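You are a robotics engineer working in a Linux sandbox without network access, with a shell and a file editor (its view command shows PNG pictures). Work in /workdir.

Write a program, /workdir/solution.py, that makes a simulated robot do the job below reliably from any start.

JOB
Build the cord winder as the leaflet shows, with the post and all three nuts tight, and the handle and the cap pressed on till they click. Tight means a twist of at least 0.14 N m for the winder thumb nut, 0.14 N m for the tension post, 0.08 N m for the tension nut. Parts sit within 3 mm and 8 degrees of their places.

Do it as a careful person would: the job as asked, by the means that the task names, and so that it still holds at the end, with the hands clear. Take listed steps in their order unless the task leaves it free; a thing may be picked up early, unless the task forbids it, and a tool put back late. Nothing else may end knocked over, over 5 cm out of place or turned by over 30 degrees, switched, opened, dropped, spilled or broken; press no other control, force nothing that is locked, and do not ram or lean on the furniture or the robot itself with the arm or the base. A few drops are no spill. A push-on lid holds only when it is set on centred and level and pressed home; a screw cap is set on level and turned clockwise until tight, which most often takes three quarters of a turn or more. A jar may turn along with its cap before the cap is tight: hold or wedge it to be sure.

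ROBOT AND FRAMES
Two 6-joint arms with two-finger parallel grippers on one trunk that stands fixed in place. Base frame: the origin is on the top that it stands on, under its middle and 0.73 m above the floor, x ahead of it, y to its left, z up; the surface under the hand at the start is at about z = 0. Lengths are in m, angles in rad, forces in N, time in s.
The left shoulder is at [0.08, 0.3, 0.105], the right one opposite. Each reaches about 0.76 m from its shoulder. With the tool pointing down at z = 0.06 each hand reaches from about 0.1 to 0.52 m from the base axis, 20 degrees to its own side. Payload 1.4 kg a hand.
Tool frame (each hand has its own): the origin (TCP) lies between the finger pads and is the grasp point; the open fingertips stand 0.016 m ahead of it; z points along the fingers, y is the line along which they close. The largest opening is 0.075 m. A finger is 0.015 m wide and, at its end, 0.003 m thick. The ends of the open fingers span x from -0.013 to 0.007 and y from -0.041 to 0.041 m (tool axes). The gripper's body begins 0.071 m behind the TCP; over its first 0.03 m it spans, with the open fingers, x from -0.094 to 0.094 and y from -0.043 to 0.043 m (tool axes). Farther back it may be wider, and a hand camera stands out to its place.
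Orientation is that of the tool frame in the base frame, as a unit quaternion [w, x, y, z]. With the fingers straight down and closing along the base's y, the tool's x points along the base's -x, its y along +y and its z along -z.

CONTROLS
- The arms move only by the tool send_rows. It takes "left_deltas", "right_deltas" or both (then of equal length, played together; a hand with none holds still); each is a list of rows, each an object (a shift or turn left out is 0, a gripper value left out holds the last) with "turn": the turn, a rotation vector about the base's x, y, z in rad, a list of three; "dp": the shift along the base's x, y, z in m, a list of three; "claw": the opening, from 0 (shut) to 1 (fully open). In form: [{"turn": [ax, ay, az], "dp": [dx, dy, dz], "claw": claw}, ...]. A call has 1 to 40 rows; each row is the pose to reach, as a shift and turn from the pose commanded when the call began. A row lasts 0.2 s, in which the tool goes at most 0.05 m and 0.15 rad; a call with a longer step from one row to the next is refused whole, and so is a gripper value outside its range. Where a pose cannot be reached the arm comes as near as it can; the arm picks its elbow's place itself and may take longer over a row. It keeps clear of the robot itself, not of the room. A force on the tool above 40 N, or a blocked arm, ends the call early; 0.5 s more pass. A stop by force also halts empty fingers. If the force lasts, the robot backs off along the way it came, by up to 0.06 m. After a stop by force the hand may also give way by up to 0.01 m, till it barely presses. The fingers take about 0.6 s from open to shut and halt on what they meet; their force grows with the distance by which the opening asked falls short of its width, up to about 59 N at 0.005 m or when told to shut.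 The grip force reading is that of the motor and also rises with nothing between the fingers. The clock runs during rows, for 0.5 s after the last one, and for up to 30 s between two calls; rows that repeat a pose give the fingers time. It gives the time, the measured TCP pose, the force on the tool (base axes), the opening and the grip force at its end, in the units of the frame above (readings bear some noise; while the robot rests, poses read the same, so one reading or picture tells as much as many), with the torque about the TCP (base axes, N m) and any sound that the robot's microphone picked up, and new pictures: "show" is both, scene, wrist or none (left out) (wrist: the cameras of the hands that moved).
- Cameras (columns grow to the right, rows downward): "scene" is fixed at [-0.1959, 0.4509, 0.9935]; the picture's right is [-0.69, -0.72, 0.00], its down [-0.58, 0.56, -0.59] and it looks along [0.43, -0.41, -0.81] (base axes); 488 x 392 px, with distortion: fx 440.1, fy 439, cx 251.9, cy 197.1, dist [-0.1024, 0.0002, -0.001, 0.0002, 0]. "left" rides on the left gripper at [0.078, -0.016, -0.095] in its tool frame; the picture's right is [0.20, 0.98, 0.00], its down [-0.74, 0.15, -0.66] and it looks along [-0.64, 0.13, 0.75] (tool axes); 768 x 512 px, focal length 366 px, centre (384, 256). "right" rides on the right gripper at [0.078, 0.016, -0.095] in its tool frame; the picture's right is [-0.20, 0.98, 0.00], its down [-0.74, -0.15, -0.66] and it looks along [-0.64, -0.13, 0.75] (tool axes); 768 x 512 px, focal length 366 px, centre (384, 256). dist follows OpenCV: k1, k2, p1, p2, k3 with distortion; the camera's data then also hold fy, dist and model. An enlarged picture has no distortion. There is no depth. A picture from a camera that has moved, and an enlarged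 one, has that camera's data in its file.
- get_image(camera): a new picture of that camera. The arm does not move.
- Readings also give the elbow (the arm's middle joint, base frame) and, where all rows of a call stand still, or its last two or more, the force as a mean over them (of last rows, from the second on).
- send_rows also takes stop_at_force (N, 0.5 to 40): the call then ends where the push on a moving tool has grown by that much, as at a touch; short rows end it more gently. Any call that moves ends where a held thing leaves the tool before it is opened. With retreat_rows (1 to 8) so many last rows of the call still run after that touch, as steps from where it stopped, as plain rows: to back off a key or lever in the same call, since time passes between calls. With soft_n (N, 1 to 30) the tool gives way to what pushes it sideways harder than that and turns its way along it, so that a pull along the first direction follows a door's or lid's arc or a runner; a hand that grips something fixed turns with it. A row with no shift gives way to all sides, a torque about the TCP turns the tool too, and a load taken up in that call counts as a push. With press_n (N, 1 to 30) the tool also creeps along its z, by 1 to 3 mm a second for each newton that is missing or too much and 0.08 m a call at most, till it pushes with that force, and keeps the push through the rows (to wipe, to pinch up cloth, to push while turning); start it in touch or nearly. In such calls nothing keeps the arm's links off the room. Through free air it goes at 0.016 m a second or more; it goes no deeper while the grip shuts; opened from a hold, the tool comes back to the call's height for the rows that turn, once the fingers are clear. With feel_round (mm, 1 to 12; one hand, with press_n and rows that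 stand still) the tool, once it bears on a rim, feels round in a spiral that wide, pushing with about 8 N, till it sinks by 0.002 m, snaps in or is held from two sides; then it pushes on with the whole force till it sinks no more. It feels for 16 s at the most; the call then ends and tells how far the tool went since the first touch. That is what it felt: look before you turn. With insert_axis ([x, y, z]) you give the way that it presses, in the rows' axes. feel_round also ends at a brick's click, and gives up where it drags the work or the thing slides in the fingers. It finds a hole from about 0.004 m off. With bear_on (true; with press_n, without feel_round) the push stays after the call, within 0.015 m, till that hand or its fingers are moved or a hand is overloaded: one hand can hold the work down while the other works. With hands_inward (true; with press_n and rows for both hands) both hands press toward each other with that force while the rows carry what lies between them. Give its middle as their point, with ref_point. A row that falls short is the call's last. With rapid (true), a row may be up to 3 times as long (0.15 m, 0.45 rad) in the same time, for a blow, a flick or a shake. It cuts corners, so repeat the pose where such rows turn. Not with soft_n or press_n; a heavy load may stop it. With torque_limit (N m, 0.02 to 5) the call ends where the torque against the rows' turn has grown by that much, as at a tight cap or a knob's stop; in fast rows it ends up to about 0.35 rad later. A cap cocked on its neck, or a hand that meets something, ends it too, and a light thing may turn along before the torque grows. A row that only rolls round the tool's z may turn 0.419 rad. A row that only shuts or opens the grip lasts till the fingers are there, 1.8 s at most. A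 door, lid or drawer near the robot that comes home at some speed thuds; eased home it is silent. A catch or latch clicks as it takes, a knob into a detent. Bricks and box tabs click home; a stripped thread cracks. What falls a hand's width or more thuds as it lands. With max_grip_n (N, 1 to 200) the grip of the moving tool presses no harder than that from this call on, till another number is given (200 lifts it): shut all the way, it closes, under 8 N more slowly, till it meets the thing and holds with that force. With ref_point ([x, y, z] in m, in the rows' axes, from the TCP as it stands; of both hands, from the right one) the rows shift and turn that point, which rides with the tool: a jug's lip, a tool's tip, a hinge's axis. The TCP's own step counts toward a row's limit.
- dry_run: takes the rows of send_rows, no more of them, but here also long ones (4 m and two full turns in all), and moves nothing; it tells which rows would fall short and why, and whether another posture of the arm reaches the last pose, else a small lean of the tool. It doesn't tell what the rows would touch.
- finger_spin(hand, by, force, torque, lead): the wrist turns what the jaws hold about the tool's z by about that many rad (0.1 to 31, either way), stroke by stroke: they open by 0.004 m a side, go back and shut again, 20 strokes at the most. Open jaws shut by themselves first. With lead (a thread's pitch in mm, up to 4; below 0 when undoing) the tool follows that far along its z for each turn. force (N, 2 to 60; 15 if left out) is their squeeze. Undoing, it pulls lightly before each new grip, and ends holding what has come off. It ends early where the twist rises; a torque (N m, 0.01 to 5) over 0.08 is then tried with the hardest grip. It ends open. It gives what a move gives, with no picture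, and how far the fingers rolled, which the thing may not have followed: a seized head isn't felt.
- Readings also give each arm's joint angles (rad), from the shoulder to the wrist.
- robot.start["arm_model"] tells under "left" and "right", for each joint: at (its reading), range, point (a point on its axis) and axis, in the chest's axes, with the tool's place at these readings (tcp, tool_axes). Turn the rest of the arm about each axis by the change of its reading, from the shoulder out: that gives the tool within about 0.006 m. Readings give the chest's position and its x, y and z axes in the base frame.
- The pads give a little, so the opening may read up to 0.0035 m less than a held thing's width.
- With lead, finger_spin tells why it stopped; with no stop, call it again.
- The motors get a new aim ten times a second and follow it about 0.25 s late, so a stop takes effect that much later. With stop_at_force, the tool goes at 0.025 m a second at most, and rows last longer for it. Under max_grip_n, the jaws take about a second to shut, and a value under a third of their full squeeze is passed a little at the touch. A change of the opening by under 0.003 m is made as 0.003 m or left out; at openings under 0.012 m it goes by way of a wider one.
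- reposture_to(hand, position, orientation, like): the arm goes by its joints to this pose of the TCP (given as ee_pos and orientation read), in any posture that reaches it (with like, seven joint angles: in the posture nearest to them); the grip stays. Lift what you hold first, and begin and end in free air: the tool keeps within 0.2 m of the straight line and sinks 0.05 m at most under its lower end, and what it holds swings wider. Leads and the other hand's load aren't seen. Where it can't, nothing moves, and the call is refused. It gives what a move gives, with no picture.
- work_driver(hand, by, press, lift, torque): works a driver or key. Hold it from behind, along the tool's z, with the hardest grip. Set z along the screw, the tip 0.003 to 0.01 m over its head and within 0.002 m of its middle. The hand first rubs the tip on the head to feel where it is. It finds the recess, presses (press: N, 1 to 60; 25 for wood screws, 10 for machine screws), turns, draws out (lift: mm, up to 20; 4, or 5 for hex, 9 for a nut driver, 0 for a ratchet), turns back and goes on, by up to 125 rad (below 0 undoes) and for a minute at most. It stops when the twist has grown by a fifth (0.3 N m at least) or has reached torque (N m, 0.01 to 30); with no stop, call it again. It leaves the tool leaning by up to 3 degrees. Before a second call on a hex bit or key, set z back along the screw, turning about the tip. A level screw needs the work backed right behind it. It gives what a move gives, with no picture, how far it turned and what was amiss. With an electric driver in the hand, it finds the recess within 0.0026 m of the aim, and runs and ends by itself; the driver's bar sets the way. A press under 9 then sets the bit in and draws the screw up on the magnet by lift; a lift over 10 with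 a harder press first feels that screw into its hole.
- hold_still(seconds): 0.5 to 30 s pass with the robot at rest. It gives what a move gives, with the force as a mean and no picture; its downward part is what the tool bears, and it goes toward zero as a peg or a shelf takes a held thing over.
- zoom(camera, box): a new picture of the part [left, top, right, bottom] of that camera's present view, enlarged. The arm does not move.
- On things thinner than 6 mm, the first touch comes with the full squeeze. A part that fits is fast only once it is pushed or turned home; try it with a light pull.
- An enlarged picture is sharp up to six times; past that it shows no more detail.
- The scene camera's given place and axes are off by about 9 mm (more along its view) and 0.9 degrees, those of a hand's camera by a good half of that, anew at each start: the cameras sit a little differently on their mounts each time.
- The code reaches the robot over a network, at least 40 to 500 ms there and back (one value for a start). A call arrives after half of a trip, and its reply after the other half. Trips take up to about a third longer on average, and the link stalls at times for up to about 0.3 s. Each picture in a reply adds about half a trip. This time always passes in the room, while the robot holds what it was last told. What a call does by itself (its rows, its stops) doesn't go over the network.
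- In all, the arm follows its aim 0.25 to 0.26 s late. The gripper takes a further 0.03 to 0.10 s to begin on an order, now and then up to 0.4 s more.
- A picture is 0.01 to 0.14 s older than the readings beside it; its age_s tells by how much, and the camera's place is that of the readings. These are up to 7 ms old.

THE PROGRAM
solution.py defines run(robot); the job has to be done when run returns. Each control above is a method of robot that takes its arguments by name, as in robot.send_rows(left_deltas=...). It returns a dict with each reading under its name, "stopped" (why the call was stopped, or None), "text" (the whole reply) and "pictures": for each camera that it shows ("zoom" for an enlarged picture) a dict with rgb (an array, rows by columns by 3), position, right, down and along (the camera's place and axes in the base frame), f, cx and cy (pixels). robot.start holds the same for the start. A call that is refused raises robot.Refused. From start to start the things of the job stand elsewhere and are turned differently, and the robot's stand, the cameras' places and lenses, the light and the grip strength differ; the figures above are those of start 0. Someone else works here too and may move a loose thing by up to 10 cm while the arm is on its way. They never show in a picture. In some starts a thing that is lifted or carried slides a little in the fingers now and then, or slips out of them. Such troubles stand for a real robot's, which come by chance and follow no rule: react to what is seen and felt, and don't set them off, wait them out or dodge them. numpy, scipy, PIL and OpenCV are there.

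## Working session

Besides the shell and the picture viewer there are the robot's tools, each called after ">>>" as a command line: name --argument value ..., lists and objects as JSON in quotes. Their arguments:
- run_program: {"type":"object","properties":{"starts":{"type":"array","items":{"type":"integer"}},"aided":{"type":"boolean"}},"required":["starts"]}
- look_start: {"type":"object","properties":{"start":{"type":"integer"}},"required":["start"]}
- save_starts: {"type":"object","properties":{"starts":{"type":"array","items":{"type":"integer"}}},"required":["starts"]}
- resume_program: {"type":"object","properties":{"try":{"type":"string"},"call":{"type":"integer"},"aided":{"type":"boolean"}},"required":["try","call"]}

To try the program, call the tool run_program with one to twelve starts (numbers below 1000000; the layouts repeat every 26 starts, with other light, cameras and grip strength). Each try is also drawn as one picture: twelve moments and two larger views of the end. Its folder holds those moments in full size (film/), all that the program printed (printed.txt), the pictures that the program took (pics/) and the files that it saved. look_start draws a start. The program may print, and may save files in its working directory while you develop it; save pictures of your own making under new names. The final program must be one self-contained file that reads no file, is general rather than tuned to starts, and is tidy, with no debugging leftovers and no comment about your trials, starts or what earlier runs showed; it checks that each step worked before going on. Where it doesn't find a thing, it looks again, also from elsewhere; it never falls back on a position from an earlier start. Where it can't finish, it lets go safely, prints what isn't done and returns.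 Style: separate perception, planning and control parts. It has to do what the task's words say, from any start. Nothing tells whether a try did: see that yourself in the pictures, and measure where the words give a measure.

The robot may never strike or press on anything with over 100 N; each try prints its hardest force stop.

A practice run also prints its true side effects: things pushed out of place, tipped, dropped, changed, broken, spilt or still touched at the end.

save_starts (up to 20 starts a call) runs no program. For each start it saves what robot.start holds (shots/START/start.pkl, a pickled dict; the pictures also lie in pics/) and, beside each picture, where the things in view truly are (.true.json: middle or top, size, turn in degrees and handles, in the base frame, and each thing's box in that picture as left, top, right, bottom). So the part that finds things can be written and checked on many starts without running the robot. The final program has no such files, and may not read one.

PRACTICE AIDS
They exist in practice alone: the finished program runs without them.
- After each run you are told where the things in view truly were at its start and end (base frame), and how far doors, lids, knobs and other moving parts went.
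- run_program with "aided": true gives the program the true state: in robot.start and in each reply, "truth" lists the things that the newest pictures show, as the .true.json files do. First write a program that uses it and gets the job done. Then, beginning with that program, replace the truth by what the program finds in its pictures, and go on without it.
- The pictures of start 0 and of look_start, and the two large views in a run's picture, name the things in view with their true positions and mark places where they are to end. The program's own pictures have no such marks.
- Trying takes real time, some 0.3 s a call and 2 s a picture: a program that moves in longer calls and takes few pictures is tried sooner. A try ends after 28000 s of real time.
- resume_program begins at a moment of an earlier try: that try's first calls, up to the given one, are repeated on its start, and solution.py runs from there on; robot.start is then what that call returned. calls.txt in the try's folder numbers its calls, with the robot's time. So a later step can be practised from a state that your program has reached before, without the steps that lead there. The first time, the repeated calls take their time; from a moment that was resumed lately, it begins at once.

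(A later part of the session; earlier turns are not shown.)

```bash
cd /workdir && cat src/j_skills.py src/k_job.py exp/common.py exp/e8.py tools/dev.py tools/useexp.sh
```

```text
# ======================================================================================
# Control: taking, leaving and fitting parts
# ======================================================================================

class Hold:
    """A part in a hand."""

    def __init__(self, rig, arm, part, grasp):
        self.rig, self.arm, self.part, self.kind, self.grasp = rig, arm, part, part.kind, grasp

    @classmethod
    def take(cls, rig, part, taking):
        """Go over a part, look at it once more, come down, grip it and lift it."""
        arm, grasp = rig.arms[taking.arm.side], taking.grasp
        rig.use(arm)
        rig.travel(arm, arm.model.solve(backed_off(part.pose @ grasp.hand, Taking.LIFT, Taking.DRAW)), taking.gap)
        view = rig.look(arm)
        picture = arm.enlarged(view, part.middle, part.mesh.size + 8 * MM)
        fit = refit_part(view, picture, part, 5 * MM, rig.room.without(part).things)
        if fit.support < 0.3:
            raise Trouble(f"the {part.kind.name} is not where it was")
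        part.pose = view.camera @ fit.pose
        goal = part.pose @ grasp.hand
        arm.glide(backed_off(goal, Taking.LIFT + 2 * MM), 10 * MM)
        arm.trim(Grasp.PAD, apply(goal, Grasp.PAD), 1.5 * MM, 2)
        arm.glide(goal, 7 * MM)
        for _ in range(3):
            miss = apply(goal, Grasp.PAD) - apply(arm.hand, Grasp.PAD)
            if np.linalg.norm(miss[:2]) < 1.8 * MM and miss[2] > -1.2 * MM:
                break
            arm.glide(shifted(goal, 0.3 * miss))
        arm.grip(part.kind.squeeze)
        hold = cls(rig, arm, part, grasp.closed(inv(part.pose) @ arm.hand))
        if not hold.is_held():
            hold.let_go(Taking.LIFT, Taking.DRAW)
            raise Trouble(f"the fingers did not close on the {part.kind.name}")
        rig.room.things.remove(part)
        arm.withdraw(Taking.LIFT, Taking.DRAW)
        return hold

    @property
    def pose(self):
        return self.arm.hand @ inv(self.grasp.hand)

    def is_held(self):
        return -4.5 * MM < self.arm.gap - self.grasp.width < 2.5 * MM

    def look(self):
        """Find how the part sits between the fingers. Gives the view."""
        view = self.rig.look(self.arm)
        picture = self.arm.enlarged(view, apply(self.pose, self.part.mesh.centre), self.part.mesh.size + 6 * MM)
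        fit = fit_load(view, picture, self.kind, self.grasp.hand)
        if fit.support > 0.25:
            self.grasp = Grasp(self.kind, inv(self.arm.model.mount @ fit.pose), self.grasp.width)
        return view

    def carry_over(self, goal):
        """Carry the part to the lift above the best pose of a goal. Gives that pose."""
        cost, T = goal.best(self.arm.model, self.rig.room_of(self.arm), self.grasp)
        if cost == np.inf:
            cost, T = goal.best(self.arm.model, self.rig.room_of(self.arm), self.grasp, -3 * MM)
        if cost == np.inf:
            raise Trouble(f"the {self.kind.name} cannot be left as it is held")
        self.rig.travel(self.arm, self.arm.model.solve(shifted(T, goal.lift * EZ) @ self.grasp.hand), load=self.grasp.load)
        return T

    def glide(self, T, pace=15 * MM, **options):
        return self.arm.glide(T @ self.grasp.hand, pace, **options)

    def let_go(self, lift, draw=0.0):
        self.part.pose = self.pose
        self.arm.relax()
        self.arm.set_gap(min(self.grasp.width + Grasp.ROOM_TO_LEAVE + MM, FULL_OPENING))
        self.arm.withdraw(lift, draw)
        if self.part not in self.rig.room.things:
            self.rig.room.things.append(self.part)

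    def lead_through(self, seat, gate, tooth=0.0):
        """Lower the part past a height over its seat at which it may catch. Gives the seat as turned, or None."""
        arm, random = self.arm, np.random.default_rng(round(self.arm.reply["clock"]))
        foot = apply(inv(self.grasp.hand), self.kind.height * EZ * (seat[2, 2] < 0))
        for attempt in range(12 if tooth else 6):
            aim = turned(seat, tooth * ((attempt + 1) // 2) * (-1) ** attempt * EZ)
            if attempt > 1 and not tooth:
                aim = shifted(aim, heading(random.uniform(0, 2 * np.pi)) * 0.35 * MM * attempt)
            target = apply(aim @ self.grasp.hand, foot)
            self.glide(shifted(aim, (gate + 3 * MM) * EZ), 8 * MM)
            if not tooth:
                arm.trim(foot, target, 0.5 * MM, 4)
            e0 = apply(arm.hand, foot) - target  #DEV
            self.glide(shifted(aim, (gate - 7 * MM) * EZ), 2.5 * MM)
            DEV.gate(self, gate, attempt, e0, apply(arm.hand, foot) - target)  #DEV
            if (apply(arm.hand, foot) - target)[2] < gate - 2.8 * MM:
                return aim
        return None

    def press_home(self):
        """Press down ever harder till the part clicks. Tells whether it did."""
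        arm = self.arm
        arm.grip(200)
        for force in (8, 15, 22, 28, 34, 40, 45):
            arm.exert(self.pose[:3, 3], -force * EZ)
            DEV.say('press', force, arm.force, self.pose[2, 3] * 1e3, arm.heard)  #DEV
            if "snap" in arm.heard or "click" in arm.heard:
                return True
            if arm.force[2] > 32:
                break
        return False

    def set_down(self, goal):
        T = self.carry_over(goal)
        self.look()
        self.glide(shifted(T, 5 * MM * EZ))
        self.glide(shifted(T, -2 * MM * EZ), 3 * MM)
        self.let_go(goal.lift)
        self.part.pose = self.kind.grounded(self.part.pose, 0.0)


# ======================================================================================
# The job
# ======================================================================================

class Step:
    """One part of the leaflet and its place on the plate, or on the crank wheel where x is None (lengths in mm).

    gates: the heights over its place at which it has to find a way in.
    tooth: the turn in degrees by which to feel for teeth or flats at the last gate.
    twist: the torque in N m that makes it tight. snaps: it is pressed on till it clicks."""

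    def __init__(self, name, kind, x, z, gates, tooth=0, twist=0.0, snaps=False, flipped=False):
        self.name, self.kind, self.on_crank, self.twist, self.snaps = name, kind, x is None, twist, snaps
        self.place = pose(np.array([PIN_X if x is None else x, 0, z]) * MM) @ (kind.flip if flipped else np.eye(4))
        self.gates, self.tooth, self.fastens = np.array(gates) * MM, tooth * DEG, bool(twist or snaps)


STEPS = [Step("reel pinion", PINION, REEL_X, 16, [80.4, 71.5]),
         Step("idler gear", IDLER, IDLER_X, 16, [26.4, 19.5, 9.4], tooth=4),
         Step("crank wheel", CRANK, CRANK_X, 16, [48, 39.5, 9.4], tooth=3),
         Step("crank handle", HANDLE, None, 38.5, [23.5], snaps=True),
         Step("idler cap", CAP, IDLER_X, 36.5, [5.9], snaps=True),
         Step("thumb nut on the crank wheel", THUMB_NUT, CRANK_X, 55, [9], twist=0.14),
         Step("drive flange", DRIVE_FLANGE, REEL_X, 29.2, [67.2, 56.8, 5.8], tooth=12),
         Step("reel core", CORE, REEL_X, 34.2, [62.2, 6.7]),
         Step("top flange", TOP_FLANGE, REEL_X, 71.2, [25.2, 14.8, 7]),
         Step("thumb nut on the reel", THUMB_NUT, REEL_X, 87, [9.4], twist=0.14),
         Step("tension post", POST, POST_X, 5.9, [8.1], twist=0.14),
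         Step("lower tension disc", DISC, POST_X, 46, [26.2]),
         Step("upper tension disc", DISC, POST_X, 50.7, [25.2], flipped=True),
         Step("tension spring", SPRING, POST_X, 51.7, [24.2]),
         Step("cord guide", GUIDE, SLOT_X, 2, [12]),
         Step("tension nut", TENSION_NUT, POST_X, 66, [9.9], twist=0.08)]


class Job:
    """Builds the winder step by step."""

    def __init__(self, rig):
        self.rig, self.room, self.built, self.random = rig, rig.room, {}, np.random.default_rng(3)

    @property
    def loose(self):
        return [thing for thing in self.room.things if thing.kind and thing not in self.built.values()]

    def seat_of(self, step):
        base = next(part.pose for part in self.built.values() if part.kind is CRANK) if step.on_crank else self.rig.calibration.plate
        return base @ step.place

    def goal_of(self, step, grasp):
        """The ways to put a step's part, so held, in its place; one to be pressed or screwed is best held from above."""
        kind = step.kind
        turns = np.pi + np.arange(-75, 76, 7.5) * DEG if kind is CRANK else np.array([0, np.pi]) if kind is GUIDE else full_circle(24)
        costs = 3 * np.abs(turns - np.pi) * (kind is CRANK) + 2.0 * (step.fastens and grasp.lean > 10 * DEG)
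        return Goal(spun(self.seat_of(step), turns), costs, step.gates[0] + 9 * MM)

    def rooms(self, part):
        return {arm.model: self.rig.room_of(arm).without(part) for arm in self.rig.arms.values()}

    def takings(self, part, awkward=False):
        grasps = grasps_of(part, awkward)
        found = [taking for arm, room in self.rooms(part).items() for taking in takings_of(arm, room, part, grasps)]
        if not found and not awkward:
            return self.takings(part, True)
        return sorted(found, key=lambda taking: taking.cost)

    def spots(self, part):
        ground = np.vstack([apply(thing.pose, thing.mesh.vertices) for thing in self.room.things
                            if thing.kind or thing.mesh in (PLATE, BOARD, SHOULDER)])
        return free_spots(self.room.without(part), ground, list(self.rooms(part)), part)

    def set_aside(self, part):
        """Move a part to a roomy place. Tells whether it could be done."""
        layover = Layover(part, self.spots(part))
        _, taking = plan_transfer(self.rooms(part), self.takings(part), layover.goal_for)
        if taking:
            hold = Hold.take(self.rig, part, taking)
            hold.set_down(layover.goal_for(hold.grasp))
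        return taking is not None

    def fetch(self, step):
        """Take the step's part so that it can be put in its place, first turning it or moving it nearer if need be."""
        for _ in range(6):
            part = self.find(step)
            goal_for = functools.partial(self.goal_of, step)
            cost, taking, layover = plan_fetching(self.rooms(part), part, self.takings(part), goal_for, self.spots(part))
            DEV.say(' plan %.1f' % cost, taking and (taking.arm.side, round(taking.grasp.lean / DEG)), 'layover' if layover else '')  #DEV
            if taking is None:
                raise Trouble(f"the {step.kind.name} cannot be taken as it lies")
            hold = Hold.take(self.rig, part, taking)
            if layover is None:
                return hold
            hold.set_down(layover.goal_for(hold.grasp))
        raise Trouble(f"the {step.kind.name} cannot be brought the right way up")

    def sight_seat(self, step, hold, seat):
        """Where the seat is for the hand as it stands, from a picture that also shows how it holds its part."""
        view = hold.look()
        load = Thing(hold.part.mesh, hold.pose, hold.kind)
        shift = self.rig.misplacement(view, [load])
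        if not step.on_crank:
            return shift @ seat
        crank = next(part for part in self.built.values() if part.kind is CRANK)
        picture = hold.arm.enlarged(view, crank.middle, crank.mesh.size + 10 * MM)
        fit = fit_seated(view, picture, CRANK, shift @ crank.pose, [*self.room.without(crank).things, load])
        DEV.say('  crank', fit.support, fit.visible, difference(view.camera @ fit.pose, shift @ crank.pose) * DEV.U6)  #DEV
        if fit.support < 0.35:
            return shift @ seat
        return pose(apply(view.camera @ fit.pose, step.place[:3, 3]), seat[:3, :3])

    def put_on(self, step):
        hold = self.fetch(step)
        goal = self.goal_of(step, hold.grasp)
        planned = hold.carry_over(goal)
        hold.arm.heard = ""
        for _ in range(3):
            seat = self.sight_seat(step, hold, planned)
            DEV.hover(hold, seat, planned)  #DEV
            seat = hold.lead_through(seat, step.gates[0])
            if seat is not None:
                break
            hold.glide(shifted(planned, goal.lift * EZ))
        for gate in step.gates[1:]:
            if seat is not None:
                seat = hold.lead_through(seat, gate, step.tooth * (gate == step.gates[-1]))
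        if seat is None:
            raise Trouble(f"the {step.name} does not go on")
        if step.gates[-1] > 9 * MM and not step.twist:
            hold.glide(shifted(seat, (5 if step.snaps else -3) * MM * EZ), 5 * MM)
        return hold, seat
import time, pickle, traceback
KN={'crank wheel':CRANK,'idler gear':IDLER,'reel pinion':PINION,'drive flange':DRIVE_FLANGE,'reel core':CORE,'top flange':TOP_FLANGE,'tension disc':DISC,'tension spring':SPRING,'cord guide':GUIDE,'winder thumb nut':THUMB_NUT,'idler cap':CAP,'crank handle':HANDLE,'tension post':POST,'tension nut':TENSION_NUT}
def startup(robot):
    import os
    s=int(os.getcwd().split('start')[-1])%26
    rig=Rig(robot); rig.fold(); cal=rig.calibration; views=[]
    for arm in rig.arms.values():
        new=rig.first_views(arm); views+=new
        todo=new
        for rnd in range(2): todo=[v for v in todo if not sight_plate(cal,v)]
        if arm.side=='right':
            stand=find_leaflet(views); rig.room.things+=[Thing(LEAFLET,stand@LEAFLET_FACE),Thing(BEHIND_LEAFLET,stand)]
            rig.room.things.append(Thing(Mesh(box(215,700,-35,150,0,170)),stand))
            low=Thing(Mesh(box(-400,900,-900,900,0,70)),np.eye(4)); plate=Thing(PLATE,cal.plate); rig.room.things+=[low,plate]
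        views+=rig.calibrate(arm,6)
    cal.anchor(); plate.pose=cal.plate; rig.room.things.remove(low)
    stand=find_leaflet(views[:10]); rig.board=Thing(BOARD,find_board(views)); rig.room.things.append(rig.board)
    truth=pickle.load(open('/workdir/v/truth.pkl','rb'))[s]
    tb=[upright(*th['centre'][:2],0,th['yaw']*DEG) for th in truth if 'board' in th['name']][0]; G=rig.board.pose@inv(tb)
    parts=[]
    for th in truth:
        k=KN.get(th['name'])
        if k:
            T=pose(rotation=rot(EX*(180-th['tilt'] if k is DISC else th['tilt'])*DEG)); T=shifted(T,apply(G,th['centre'])-apply(T,k.mesh.centre)); parts.append(Thing(k.mesh,T,k)); parts[-1].truth=th
    rig.room.things+=parts; rig.plate=plate; rig.G=G; rig.stand=stand
    return rig,parts,views
def nearest_arm(rig,p): return min(rig.arms.values(),key=lambda a:np.linalg.norm(a.kinematics.origin[:2]-p[:2]))
import os
class DEV:
    U6=np.array([1e3]*3+[1/DEG]*3); robot=None
    def say(*a): print(*[np.round(x,2) if isinstance(x,(float,np.ndarray)) else x for x in a],flush=True)
    def true(arm,kind,near):
        c=[th for th in arm.reply.get('truth',[]) if KN.get(th['name']) is kind]
        return min(c,key=lambda th:np.linalg.norm(th['centre']-near)) if c else None
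    def tz(hold):
        m=apply(hold.pose,hold.kind.mesh.centre); th=DEV.true(hold.arm,hold.kind,m)
        return '' if th is None else 'true mid z %.0f est %.1f tilt %d yaw %d'%(th['centre'][2]*1e3,m[2]*1e3,th['tilt'],th['yaw'])
    def gate(hold,gate,k,e0,e1): DEV.say('  gate %.1f try %d'%(gate*1e3,k),(e0*1e3).round(1),(e1*1e3).round(1),hold.arm.force,DEV.tz(hold))
    def hover(hold,seat,planned): DEV.say('  hover lean %.0f gap %.1f'%(hold.grasp.lean/DEG,hold.arm.gap*1e3),(difference(seat,planned)*DEV.U6).round(1),DEV.tz(hold))
def find(self,step):
    rig=self.rig; want=step.place[2,2]
    part=min([p for p in self.loose if p.kind is step.kind],key=lambda p:-p.pose[2,2]*want)
    inspect(rig,part); return part
Job.find=find
def inspect(rig,part):
    avoid=[]
    for i in range(3):
        arm=rig.working if rig.working and np.linalg.norm((part.middle-rig.working.kinematics.origin)[:2])<.45 else rig.nearest_arm(part.middle)
        lying=abs(part.pose[2,2])<.5
        v=rig.look_at(arm,part.middle,part.mesh.size,avoid,part.pose[:3,2] if lying and part.kind.blind else None)
        th=DEV.true(arm,part.kind,part.middle)
        if th and np.linalg.norm(apply(rig.G,th['centre'])-part.middle)>.012 and np.linalg.norm(apply(rig.G,th['centre'])-part.middle)<.11 and part.kind is not DISC:
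            print('  (moved)'); part.pose=shifted(part.pose,apply(rig.G,th['centre'])-part.middle)
        pic=arm.enlarged(v,part.middle,part.mesh.size+.016)
        f=search_part(v,pic,part.kind,part.middle,.016,rig.room.without(part).things)[0]
        DEV.robot.note('part',name=part.kind.name,id=id(part),truth=th or part.truth,side=arm.side,q=v.q,lag=v.lag,gap=v.gap,camera=v.camera,fit=f.pose,support=f.support)
        if f.support>.35: part.pose=v.camera@f.pose
        if part.kind.reversible and part.pose[2,2]<-.5: part.pose=part.pose@part.kind.flip
        print(' inspect',part.kind.name,'sup %.2f tilt %.1f z %.1f'%(f.support,tilt_of(part.pose)/DEG,part.kind.bottom(part.pose)*1e3))
        if f.support>.35 and not(part.kind.blind and abs(bore_contrast(pic,part.kind,f.pose)[1])<.3): return
        avoid.append(unit(v.camera[:3,3]-part.middle))
def regrasp(job,step,part,seat):
    rig=job.rig; part.pose=shifted(seat,(step.gates[0]-4*MM)*EZ*(step.twist>0)+4*MM*EZ*step.snaps)
    best=[]
    for arm in rig.arms.values():
        T=[t for t in takings_of(arm.model,rig.room_of(arm),part,[g for g in grasps_of(part) if g.lean<.02]) ]
        best+=T[:1]
    t=min(best,key=lambda t:t.cost); arm=rig.arms[t.arm.side]; rig.use(arm); H=part.pose@t.grasp.hand
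    rig.travel(arm,arm.model.solve(shifted(H,.035*EZ)),t.gap); arm.glide(H,7*MM); arm.grip(20); rig.room.things.remove(part)
    return Hold(rig,arm,part,t.grasp)
def mz(arm): return np.array(arm.reply[arm.side+'_moment'])
def screw(job,step,hold,seat,mode):
    rig,arm=job.rig,hold.arm; axis=seat[:3,3]; kind=step.kind
    H=arm.hand; H=turned(H,swing_between(H[:3,2],-EZ)); H[:3,3]=axis+(kind.waists[0,1]+(2*MM if kind is not POST else 4*MM)+.016)*EZ
    gap=hold.grasp.width+7*MM
    arcs=screwing_arcs(rig.body(arm,gap),H,axis,1*MM); lo,hi=min(arcs,key=lambda a:max(a[0],-a[1])); DEV.say(' arcs',np.array(arcs),mode)
    H0=arm.hand; H0=turned(H0,swing_between(H0[:3,2],-EZ)); H0[:2,3]=axis[:2]
    if mode=='spin':
        for k in range(4):
            r=DEV.robot.finger_spin(hand=arm.side,by=31,force=15,torque=step.twist*1.5,lead=1); arm.read(r); arm.aim=None
            DEV.say('  spin',{k:v for k,v in r.items() if not k.startswith(('left','right','chest','text','truth','pic'))},(arm.hand[:3,3]-H[:3,3])*1e3,DEV.tz(hold))
            arm.set_gap(gap); arm.glide(pose(H[:3,3],turned(arm.hand,swing_between(arm.hand[:3,2],-EZ))[:3,:3]))
        return
    arm.grip(10); arm.circle(H0,axis,0,hi,2.5); DEV.say('  back',DEV.tz(hold),arm.force,mz(arm)); last=None; same=0
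    for k in range(22):
        arm.circle(H0 if k==0 else H,axis,hi,lo,2.5 if k<2 else 1); th=DEV.true(arm,kind,axis)
        DEV.say('  stroke',k,DEV.tz(hold),arm.force,mz(arm),((arm.aim-arm.q)*1e3).round(0),'gap %.1f'%(arm.gap*1e3),arm.heard)
        same=same+1 if th and last is not None and abs(wrap((th['yaw']-last)*DEG))<.3 else 0; last=th and th['yaw']
        if same or k==21: break
        arm.relax(); arm.set_gap(gap); arm.circle(H,axis,lo,hi); arm.grip(10)
    arm.relax(); arm.set_gap(gap); arm.circle(H,axis,lo,(lo+hi)/2); arm.grip(200)
    for M in (.05,.1,.15,.2,.25,.3)+((.4,.5,.65,.8,1,1.3) if mode=='strip' else ()):
        a0=azimuth(arm.hand[:3,0])
        for j in range(2): arm.exert(axis,moment=-M*EZ)
        DEV.say('  twist',M,'turned %.1f'%(wrap(azimuth(arm.hand[:3,0])-a0)/DEG),DEV.tz(hold),arm.force,mz(arm),arm.heard)
def do(job,step,mode):
    rig=job.rig; print(step.name,flush=True)
    hold,seat=job.put_on(step); part=hold.part; DEV.say('  on',DEV.tz(hold),hold.arm.force,hold.arm.heard)
    if (step.twist or step.snaps) and hold.grasp.lean>12*DEG:
        hold.let_go(.035); DEV.say('  released',DEV.tz(hold)); hold=regrasp(job,step,part,seat); DEV.say('  regrasped',DEV.tz(hold))
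    if step.snaps: hold.press_home(); DEV.say('  pressed',DEV.tz(hold))
    if step.twist: screw(job,step,hold,seat,mode)
    arm=hold.arm; hold.let_go(max(.03,step.gates[0]-.012)); part.pose=seat; job.built[step]=part
    v=rig.look(arm); sh=rig.misplacement(v); S=sh@(job.seat_of(step)@upright(0,0,0,0) if not step.kind.sides else seat); pic=arm.enlarged(v,part.middle,part.mesh.size+.012)
    f=fit_seated(v,pic,step.kind,S,rig.room.without(part).things); th=DEV.true(arm,step.kind,part.middle)
    DEV.say('  after sup %.2f vis %.2f'%(f.support,f.visible),(difference(v.camera@f.pose,S)*DEV.U6).round(1),th and (th['foot_top_z'],th['tilt']))
    DEV.robot.note('after',name=step.kind.name,truth=th,side=arm.side,q=v.q,lag=v.lag,gap=v.gap,camera=v.camera,fit=f.pose,S=S)
    part.pose=upright(*job.seat_of(step)[:3,3],azimuth((v.camera@f.pose)[:3,0])) if step.place[2,2]>0 else job.seat_of(step)
def leaflet(rig,stand):
    F=stand@LEAFLET_FACE
    arm=rig.nearest_arm(apply(F,[.05,.05,0])); v=rig.look_at(arm,apply(F,[.05,.06,0])*[.8,.9,1],.06,[heading(azimuth(stand[:3,1]))])
    for x,y in[(-170,35),(-50,35),(50,35),(160,35),(-170,105),(-50,105),(50,105),(160,105)]: arm.enlarged(v,apply(F,[x*MM,y*MM,0]),.045)
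def run(robot):
    DEV.robot=robot=dev.Recorder(robot); np.set_printoptions(suppress=True,linewidth=200); n=int(os.getcwd().split('start')[-1])
    rig,parts,views=startup(robot); cal=rig.calibration; del views; job=Job(rig)
    robot.note('cal',state=cal.state,cov=cal.covariance,mounts={s:a.mount for s,a in cal.arms.items()},board=rig.board.pose)
    todo,mode=PLAN[n]
    try:
        if mode=='leaflet': leaflet(rig,rig.stand)
        for p in parts:
            if level_under([rig.plate],p.middle)>0: inspect(rig,p); job.set_aside(p)
        for i in todo: do(job,STEPS[i],mode)
    except Exception: traceback.print_exc(limit=-3)
    print('cpu',time.process_time())
A=list(range(10)); B=list(range(10,16))
PLAN={0:(A,'leaflet'),2:(A,'spin'),3:(B,'spin'),4:([5,9]+B,'strip'),5:(B,'own'),7:(A,'own'),10:(B,'own'),11:([0,6,7,8,9]+B,'own')}
## Context 3
Memory: keep <300 MB per run (OOM kills runs: "simulator could not run this start"). Stick-slip: ~2.5 mrad rms per try; kp ~[100,120,100,10,10,10]; vertical ~0.6-0.9 N/mm.
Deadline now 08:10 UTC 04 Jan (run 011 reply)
# development helpers (not part of the solution)
import glob, pickle, time, os, sys
def load_src(g, upto=None):
    for f in sorted(glob.glob('/workdir/src/*.py')):
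        if upto and os.path.basename(f)[0]>upto: break
        exec(compile(open(f).read(), f, 'exec'), g)
class Recorder:
    def __init__(s, robot):
        s._r=robot; s.start=robot.start; s.Refused=robot.Refused; s._f=open('log.pkl','wb'); s._t=time.time(); s._n=0
        s._dump('start',{},robot.start)
    def _dump(s,name,kw,r):
        d={k:v for k,v in r.items() if k!='pictures'}
        d['pictures']={c:{k:v for k,v in p.items() if k!='rgb'} for c,p in r.get('pictures',{}).items()}
        pickle.dump((s._n,name,kw,d,time.time()-s._t),s._f); s._f.flush(); s._n+=1
    def note(s,tag,**kw):
        pickle.dump((s._n-1,'note:'+tag,kw,{},time.time()-s._t),s._f); s._f.flush()
    def __getattr__(s,name):
        fn=getattr(s._r,name)
        def call(**kw):
            try: r=fn(**kw)
            except s.Refused as e:
                s._dump(name,kw,{'text':'REFUSED '+str(e)}); raise
            s._dump(name,kw,r); return r
        return call
def read_log(run):
    out=[]; f=open(run+'/log.pkl','rb')
    while True:
        try: out.append(pickle.load(f))
        except EOFError: return out
def pic_files(run):
    """(call index, camera) -> png file, by order."""
    L=read_log(run); out={}
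    for cam in ('left','right','scene','zoom'):
        files=sorted(glob.glob(run+f'/pics/*_{cam}.png'),key=lambda f:int(os.path.basename(f).split('_')[0]))
        calls=[n for n,name,kw,r,t in L if cam in r.get('pictures',{})]
        if len(files)!=len(calls): print('picture count differs',cam,len(files),len(calls))
        for n,f in zip(calls,files): out[n,cam]=f
    return out
def load_pic(run,n,cam,L=None,F=None):
    import cv2
    L=L or read_log(run); F=F or pic_files(run)
    r=next(r for m,name,kw,r,t in L if m==n and not name.startswith('note'))
    p=dict(r['pictures'][cam]); p['rgb']=cv2.imread(F[n,cam])[:,:,::-1].copy()
    return p
def one_thread():
    import ctypes,numpy,scipy.linalg
        lib=ctypes.CDLL(l)
        for f in('scipy_openblas_set_num_threads64_','scipy_openblas_set_num_threads','openblas_set_num_threads64_','openblas_set_num_threads'):
            if hasattr(lib,f): getattr(lib,f)(1)
#!/bin/bash
cat > /workdir/solution.py <<F
import sys; sys.path.insert(0,'/workdir/tools')
import dev; dev.one_thread(); dev.load_src(globals())
F
cat "$@" >> /workdir/solution.py
```

```bash
cd /workdir && cat tools/surv.py tools/data.py tools/fake.py tools/t8.py tools/hdr.py tools/mont.py; ls runs/007_start0 runs/007_start0/pics | head -80; nproc; free -g
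```

```text
def load_views(s,run='007'):
    run=f'/workdir/runs/{run}_start{s}'; L=dev.read_log(run); F=dev.pic_files(run)
    start=dict(L[0][3]); start['pictures']={c:dev.load_pic(run,0,c,L,F) for c in('left','right')}
    cal=Calibration(start); V=[]; truth={}
    qp={sd:a.kinematics.from_reply(start) for sd,a in cal.arms.items()}; lag={sd:np.zeros(6) for sd in qp}
    for n,name,kw,r,t in L:
        if 'left_ee_pos' in r:
            for sd,a in cal.arms.items():
                q=a.kinematics.from_reply(r); lag[sd]=np.clip(lag[sd]-(q-qp[sd])/TrueArm.PLAY,-1,1); qp[sd]=q
                if sd in r.get('pictures',{}):
                    v=View(a,q,lag[sd],r[sd+'_finger_gap'],Picture(dev.load_pic(run,n,sd,L,F))); v.n=n; v.tiles=lambda n=n:[dev.load_pic(run,n+i,'zoom',L,F) for i in(1,2,3,4)]; V.append(v)
        tr=r.get('truth')
        if tr:
            for th in (tr if isinstance(tr,list) else sum(tr.values(),[])): truth[th['name'],tuple(th['centre'])]=th
    return cal,V,list(truth.values())
def load_cal(s):
    cal,V,truth=load_views(s); st,cov,sg,mounts=pickle.load(open('/workdir/v/cals.pkl','rb'))[s]
    cal.state,cal.covariance=st,cov; cal.plate=upright(*st[:2],0,st[2])
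    cal.sightings=[(a,b,c,Fit(d['pose'],d['information'],d['support'],d['visible'],1),e) for a,b,c,d,e in sg]
    for sd,a in cal.arms.items(): a.mount=mounts[sd]; a.set_errors(st[cal.slots[sd]])
    return cal,V,truth
NAMES={'crank wheel':'crank','idler gear':'idler','reel pinion':'pinion','drive flange':'dflange','reel core':'core','top flange':'tflange','tension disc':'disc','tension spring':'spring','cord guide':'guide','winder thumb nut':'nut','idler cap':'cap','crank handle':'handle','tension post':'post','tension nut':'tnut'}
# loading noted views of parts from runs
def run_views(run,tags=('note:part',)):
    L=dev.read_log(run); F=dev.pic_files(run); start=dict(L[0][3])
    for c in start['pictures']: start['pictures'][c]['rgb']=np.zeros((512,768,3),np.uint8)
    cal=Calibration(start); c=[kw for n,name,kw,r,t in L if name=='note:cal'][0]
    cal.state=c['state']; cal.covariance=c['cov']; cal.plate=upright(*cal.state[:2],0,cal.state[2])
    for s,a in cal.arms.items(): a.set_errors(cal.state[cal.slots[s]]); a.mount=c['mounts'][s]
    things=[Thing(PLATE,cal.plate),Thing(BOARD,c['board'])]
    for n,name,kw,r,t in L:
        if name in tags and (n,'zoom') in F:
            v=View(copy.copy(cal.arms[kw['side']]),kw['q'],kw['lag'],kw['gap'],None)
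            v.arm.camera=lambda q,lag,C=kw['camera']:C
            v.load=lambda run=run,n=n,L=L,F=F:Picture(dev.load_pic(run,n,'zoom',L,F))
            v.wide=lambda run=run,n=n,L=L,F=F,s=kw['side']:Picture(dev.load_pic(run,n-1,s,L,F))
            v.kw=kw; v.things=things; v.label=run[-9:]+':'+F[n,'zoom'][-12:-9]
            yield v
KINDS={k.name:k for k in KIT}
# offline check of the code path with a kinematic stand-in for the robot
exec(open('/workdir/tools/hdr.py').read()); exec(open('tools/surv.py').read())
cal,V,truth=load_cal(int(sys.argv[2])); st=pickle.load(open('shots/0/start.pkl','rb'))
class Fake:
    Refused=ValueError
    def __init__(s): s.start=st; s.k={sd:Kinematics(sd,st) for sd in('left','right')}; s.T={sd:k.forward(k.from_reply(st)) for sd,k in s.k.items()}; s.rows=0; s.gap=dict(left=.075,right=.075); s.calls=0
    def rep(s):
        r=dict(stopped=None,text='',clock=1); s.calls+=1
        for sd,k in s.k.items():
            q=k.inverse(s.T[sd]); assert k.margin(q)>0,q; a=np.zeros(7); a[k.REAL_JOINTS]=q*k.signs+k.ZERO; x,y,z,w=Rotation.from_matrix(s.T[sd][:3,:3]).as_quat()
            r.update({sd+'_joint angles':a,sd+'_orientation':[w,x,y,z],sd+'_ee_pos':s.T[sd][:3,3],sd+'_finger_gap':s.gap[sd],sd+'_contact_force':[0,0,0],sd+'_moment':[0,0,0]})
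        return r
    def reposture_to(s,hand,position,orientation): w,x,y,z=orientation; s.T[hand]=pose(position,Rotation.from_quat([x,y,z,w]).as_matrix()); return s.rep()
    def send_rows(s,**kw):
        for sd in s.k:
            rows=kw.get(sd+'_deltas')
            if rows:
                assert len(rows)<=40; T0=s.T[sd]; s.rows+=len(rows); s.gap[sd]=(rows[0]['claw'] or s.gap[sd]/.075*.6)*.075 if 'claw' in rows[0] else s.gap[sd]
                for r in rows:
                    T=nudged(T0,np.r_[r['dp'],r['turn']]); d=difference(T,s.T[sd]); assert np.linalg.norm(d[:3])<.05 and np.linalg.norm(d[3:])<.15,d; s.T[sd]=T
        return s.rep()
    def get_image(s,camera): return dict(pictures={camera:st['pictures'][camera]})
    def zoom(s,camera,box): return dict(pictures={'zoom':st['pictures'][camera]})
    def note(s,tag,**kw):
        if tag in('trouble','noview','end'): print(tag,kw)
exec(open('exp/common.py').read()); exec(open(sys.argv[1]).read())
F=Fake(); dev.Recorder=lambda r:r; os.getcwd=lambda:'start'+sys.argv[2]
fit_mount=lambda v:(v[0].arm.mount,.7)
def sight_plate(c,v):
    if c.plate is None: c.plate=cal.plate; c.state[:3]=cal.state[:3]
    return True
th={t['name']:t for t in truth}; up=lambda t:upright(*t['centre'][:2],0,t['yaw']*DEG)
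find_leaflet=lambda v:up(th['cord winder leaflet']); find_board=lambda v:up(th['winder parts board'])
dev.one_thread()
def fake_fit(v,T): return Fit(inv(v.camera)@T,np.eye(6),.8,1,1)
def search_part(v,pic,kind,point,r,things):
    p=min((t for t in RIG.room.things if t.kind is kind),key=lambda t:np.linalg.norm(t.middle-point)); return [fake_fit(v,p.pose)]
refit_part=lambda v,pic,part,r,th:fake_fit(v,part.pose)
fit_load=lambda v,pic,k,h:Fit(inv(v.arm.mount)@inv(h),np.eye(6),.8,1,1)
fit_in_view=lambda v,m,T,*a,**k:fake_fit(v,T)
fit_seated=lambda v,pic,k,S,th,play=1:fake_fit(v,S); bore_contrast=lambda *a:(0,1); Calibration.add=lambda *a:None
if len(sys.argv)>4: PLAN[int(sys.argv[2])]=(eval(sys.argv[4]),'own')
Hold.is_held=lambda s:True
_st=startup
def startup(r):
    global RIG; o=_st(r); RIG=o[0]; return o
Fake.finger_spin=lambda s,**k:s.rep()
import cProfile,pstats; pr=cProfile.Profile(); pr.enable(); run(F); pr.disable(); print(F.calls,F.rows); pstats.Stats(pr).sort_stats('cumtime').print_stats(int(sys.argv[3]))
exec(open('/workdir/tools/hdr.py').read()); exec(open('tools/surv.py').read()); exec(open('exp/common.py').read())
dev.one_thread()
def world(s,built):
    cal,V,truth=load_cal(s); th={t['name']:t for t in truth}; up=lambda t:upright(*t['centre'][:2],0,t['yaw']*DEG)
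    class R: start=pickle.load(open('shots/0/start.pkl','rb'))
    rig=Rig(R); rig.calibration=cal
    for sd,a in rig.arms.items(): a.model=cal.arms[sd]; a.kinematics=a.model.kinematics
    stand=up(th['cord winder leaflet']); rig.room.things+=[Thing(LEAFLET,stand@LEAFLET_FACE),Thing(BEHIND_LEAFLET,stand),Thing(PLATE,cal.plate),Thing(BOARD,up(th['winder parts board']))]
    job=Job(rig)
    for t in pickle.load(open('/workdir/v/truth.pkl','rb'))[s]:
        k=KN.get(t['name'])
        if k:
            T=pose(rotation=rot(EZ*t['yaw']*DEG)@rot(EX*(180-t['tilt'] if k is DISC else t['tilt'])*DEG)); T=shifted(T,t['centre']-apply(T,k.mesh.centre)); rig.room.things.append(Thing(k.mesh,T,k))
    for st in STEPS[:built]:
        p=next(p for p in job.loose if p.kind is st.kind); p.pose=job.seat_of(st)@upright(0,0,0,np.pi*(st.kind is CRANK)); job.built[st]=p
    return rig,job
if __name__=='__main__':
  0 and print({k.name:[round(tilt_of(r)/DEG) for r in k.rests] for k in KIT})
  rng=np.random.default_rng(int(sys.argv[1]))
  for s in range(12):
    rig,job=world(s,0); out=[]
    for p in job.loose: p.pose=turned(p.pose,EZ*rng.uniform(0,6.3)*(abs(p.pose[2,2])<.9),p.middle)
    for p in job.loose:
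        if level_under([t for t in rig.room.things if t.mesh is PLATE],p.middle):
            lay=Layover(p,job.spots(p)); c,t=plan_transfer(job.rooms(p),job.takings(p),lay.goal_for); out.append('clear %s %.0f'%(p.kind.name.split()[-1],c))
            if t: g=t.grasp.closed(); p.pose=lay.goal_for(g).best(t.arm,job.rooms(p)[t.arm],g)[1]
    for st in STEPS:
        part=min([p for p in job.loose if p.kind is st.kind],key=lambda p:-p.pose[2,2]*st.place[2,2]); t0=time.time()
        tk=job.takings(part); c,t,lay=plan_fetching(job.rooms(part),part,tk,functools.partial(job.goal_of,st),job.spots(part)); dt=time.time()-t0
        if c>9 or dt>2 or st.kind is GUIDE: out.append('%s%s %.0f%s (%.0fs)'%(st.kind.name.split()[-1],'' if tk else '[no take]',c,'L' if lay else '',dt))
        part.pose=job.seat_of(st)@upright(0,0,0,np.pi*(st.kind is CRANK)); job.built[st]=part
    print(s,'; '.join(out),flush=True)
import sys,time,pickle,json,glob,os; sys.path.insert(0,'/workdir/tools')
import dev,viz; dev.load_src(globals())
np.set_printoptions(precision=2,suppress=True,linewidth=170)
U6=np.array([1e3]*3+[1/DEG]*3)

import sys, cv2, numpy as np
def mont(files,out,cols=3,scale=1.0,gamma=0.7):
    import os
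    if os.path.exists(out): os.remove(out)
    ims=[]
    for f in files:
        im=cv2.imread(f) if isinstance(f,str) else f
        im=(255*(im/255.)**gamma).astype(np.uint8)
        if scale!=1: im=cv2.resize(im,None,fx=scale,fy=scale,interpolation=cv2.INTER_AREA if scale<1 else cv2.INTER_CUBIC)
        if isinstance(f,str): cv2.putText(im,f[-34:],(3,12),0,0.42,(0,255,255),1)
        ims.append(im)
    h=max(i.shape[0] for i in ims); w=max(i.shape[1] for i in ims)
    rows=(len(ims)+cols-1)//cols
    M=np.zeros((rows*h,cols*w,3),np.uint8)
    for k,i in enumerate(ims):
        M[k//cols*h:k//cols*h+i.shape[0],k%cols*w:k%cols*w+i.shape[1]]=i
    cv2.imwrite(out,M)
if __name__=='__main__':
    mont(sys.argv[4:],sys.argv[1],int(sys.argv[2]),float(sys.argv[3]))
runs/007_start0:
calls.txt
film
film.png
log.pkl
pics
printed.txt
solution.py

runs/007_start0/pics:
000_left.json
000_left.png
000_right.json
000_right.png
000_scene.json
000_scene.png
005_right.json
005_right.png
007_zoom.json
007_zoom.png
008_zoom.json
008_zoom.png
009_zoom.json
009_zoom.png
010_zoom.json
010_zoom.png
011_right.json
011_right.png
012_zoom.json
012_zoom.png
014_zoom.json
014_zoom.png
015_zoom.json
015_zoom.png
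016_zoom.json
016_zoom.png
017_right.json
017_right.png
018_zoom.json
018_zoom.png
020_zoom.json
020_zoom.png
021_zoom.json
021_zoom.png
022_zoom.json
022_zoom.png
023_right.json
023_right.png
025_zoom.json
025_zoom.png
026_zoom.json
026_zoom.png
027_zoom.json
027_zoom.png
028_zoom.json
028_zoom.png
029_right.json
029_right.png
031_zoom.json
031_zoom.png
032_zoom.json
032_zoom.png
033_zoom.json
033_zoom.png
034_zoom.json
034_zoom.png
035_right.json
035_right.png
036_zoom.json
036_zoom.png
038_zoom.json
038_zoom.png
039_zoom.json
039_zoom.png
040_zoom.json
040_zoom.png
041_right.json
041_right.png
043_zoom.json
043_zoom.png
2
               total        used        free      shared  buff/cache   available
Mem:               3           0           3           0           0           3
Swap:              0           0           0
```

View /workdir/start0/pics/000_scene.png

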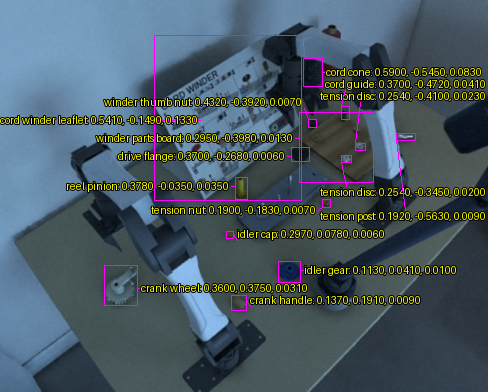

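```bash
cd /workdir && python3 tools/mont.py v/m1.png 3 0.62 $(ls runs/007_start3/pics/*_right.png | sed -n 2,7p) $(ls runs/007_start3/pics/*_left.png | sed -n 2,7p) && cat tools/t7.py tools/t9.py tools/viz.py
```

```text
exec(open('/workdir/tools/hdr.py').read()); exec(open('/workdir/tools/data.py').read()); dev.one_thread()
V=[v for run in ['runs/008_start0','runs/008_start11']+sorted(glob.glob('runs/010_*')) for v in run_views(run)]
for name,kind in KINDS.items():
    if sys.argv[1:] and name not in sys.argv[1:]: continue
    out=[]; t0=time.time(); ims=[]
    for v in V:
        if v.kw['name']!=name: continue
        pic=v.load(); mid=apply(v.camera@v.kw['fit'],kind.mesh.centre); mid=apply(along_sight(v,pose(mid),mid,v.kw['truth']['centre'][2]-mid[2]),np.zeros(3))
        F=search_part(v,pic,kind,mid+[.004,-.004,0],.014,v.things); f=F[0]; W=v.camera@f.pose
        r=[g for g in F if g.pose[:3,2]@f.pose[:3,2]<.8]
        out.append('%d/%d z%.1f s%.2f r%.2f'%(tilt_of(W)/DEG+.5,v.kw['truth']['tilt'],kind.bottom(W)*1e3,f.support,r[0].evidence/f.evidence if r else 0))
        if kind.blind: out[-1]+=' bore %.3f %.2f'%bore_contrast(pic,kind,f.pose)
        ims.append(viz.overlay(globals(),pic,[(kind.mesh,f.pose)],count=160,crop=200))
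    print(name,'%.2fs'%((time.time()-t0)/len(out)),' | '.join(out)); viz.sheet(ims,'v/p_%s.png'%name.replace(' ','_'),8)
exec(open('tools/t8.py').read().split("if __name__")[0])
import viz
def topview(things,k=420):
    im=np.full((int(.95*k),int(1.5*k),3),40,np.uint8); px=lambda P:np.c_[(.65-P[:,1])*k,(.85-P[:,0])*k].astype(np.int32)
    for y in(.3,-.3):
        for r in(.5,.6,.66): cv2.circle(im,tuple(px(np.array([[.08,y]]))[0].tolist()),int(r*k),(90,90,90),1)
    for t in sorted(things,key=lambda t:t.kind is not None):
        if t.mesh is BEHIND_LEAFLET: continue
        for s in t.mesh.solids:
            cv2.polylines(im,[cv2.convexHull(px(apply(t.pose,s.reshape(-1,3)*MM)))],True,(0,255,255) if t.kind else (200,150,100),1)
        if t.kind: cv2.putText(im,t.kind.name.split()[-1][:4] if 'flange' not in t.kind.name else t.kind.name[0]+'fl',tuple((px(t.middle[None])[0]+[6,0]).tolist()),0,.33,(255,255,255),1)
    return im
if __name__=='__main__':
    S=[1,2,6,9,10,11]; viz.sheet([topview(world(s,0)[0].room.things) for s in S],'v/top.png',2,S)
import cv2, numpy as np, os
def overlay(g,pic,items,gamma=0.7,scale=1,others=(),count=700,crop=None):
    im=(255*(pic.rgb[:,:,::-1]/255.)**gamma).astype(np.uint8)
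    allpx=[]
    for it in items:
        mesh,T=it[:2]
        e=g['Edges'](pic,mesh,T,others,count)
        if len(e): allpx.append((e.drawn(T)[0],it[2] if len(it)>2 else (0,255,0)))
    x0=y0=0
    if crop is not None and allpx:
        P=np.vstack([p for p,c in allpx]); c=(P.min(0)+P.max(0))/2; h=max(np.ptp(P,axis=0).max()/2*1.25,20)
        x0,y0=c-h; scale=crop/(2*h)
        im=cv2.warpAffine(im,np.array([[scale,0,-x0*scale],[0,scale,-y0*scale]]),(crop,crop),flags=cv2.INTER_CUBIC)
    elif scale!=1:
        im=cv2.warpAffine(im,np.array([[scale,0,0],[0,scale,0]],float),(int(pic.width*scale),int(pic.height*scale)),flags=cv2.INTER_CUBIC)
    im=np.ascontiguousarray(im)
    for P,c in allpx:
        for p in (P-[x0,y0])*scale:
            x,y=int(round(p[0])),int(round(p[1]))
            if 0<=x<im.shape[1] and 0<=y<im.shape[0]: im[y,x]=c; im[y,min(x+1,im.shape[1]-1)]=c
    return im
def sheet(ims,out,cols,labels=None):
    if os.path.exists(out): os.remove(out)
    h=max(i.shape[0] for i in ims); w=max(i.shape[1] for i in ims)
    M=np.zeros(((len(ims)+cols-1)//cols*h,cols*w,3),np.uint8)
    for k,i in enumerate(ims):
        i=np.ascontiguousarray(i)
        if labels: cv2.putText(i,str(labels[k]),(3,12),0,0.42,(0,255,255),1)
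        M[k//cols*h:k//cols*h+i.shape[0],k%cols*w:k%cols*w+i.shape[1]]=i
    cv2.imwrite(out,M)
```

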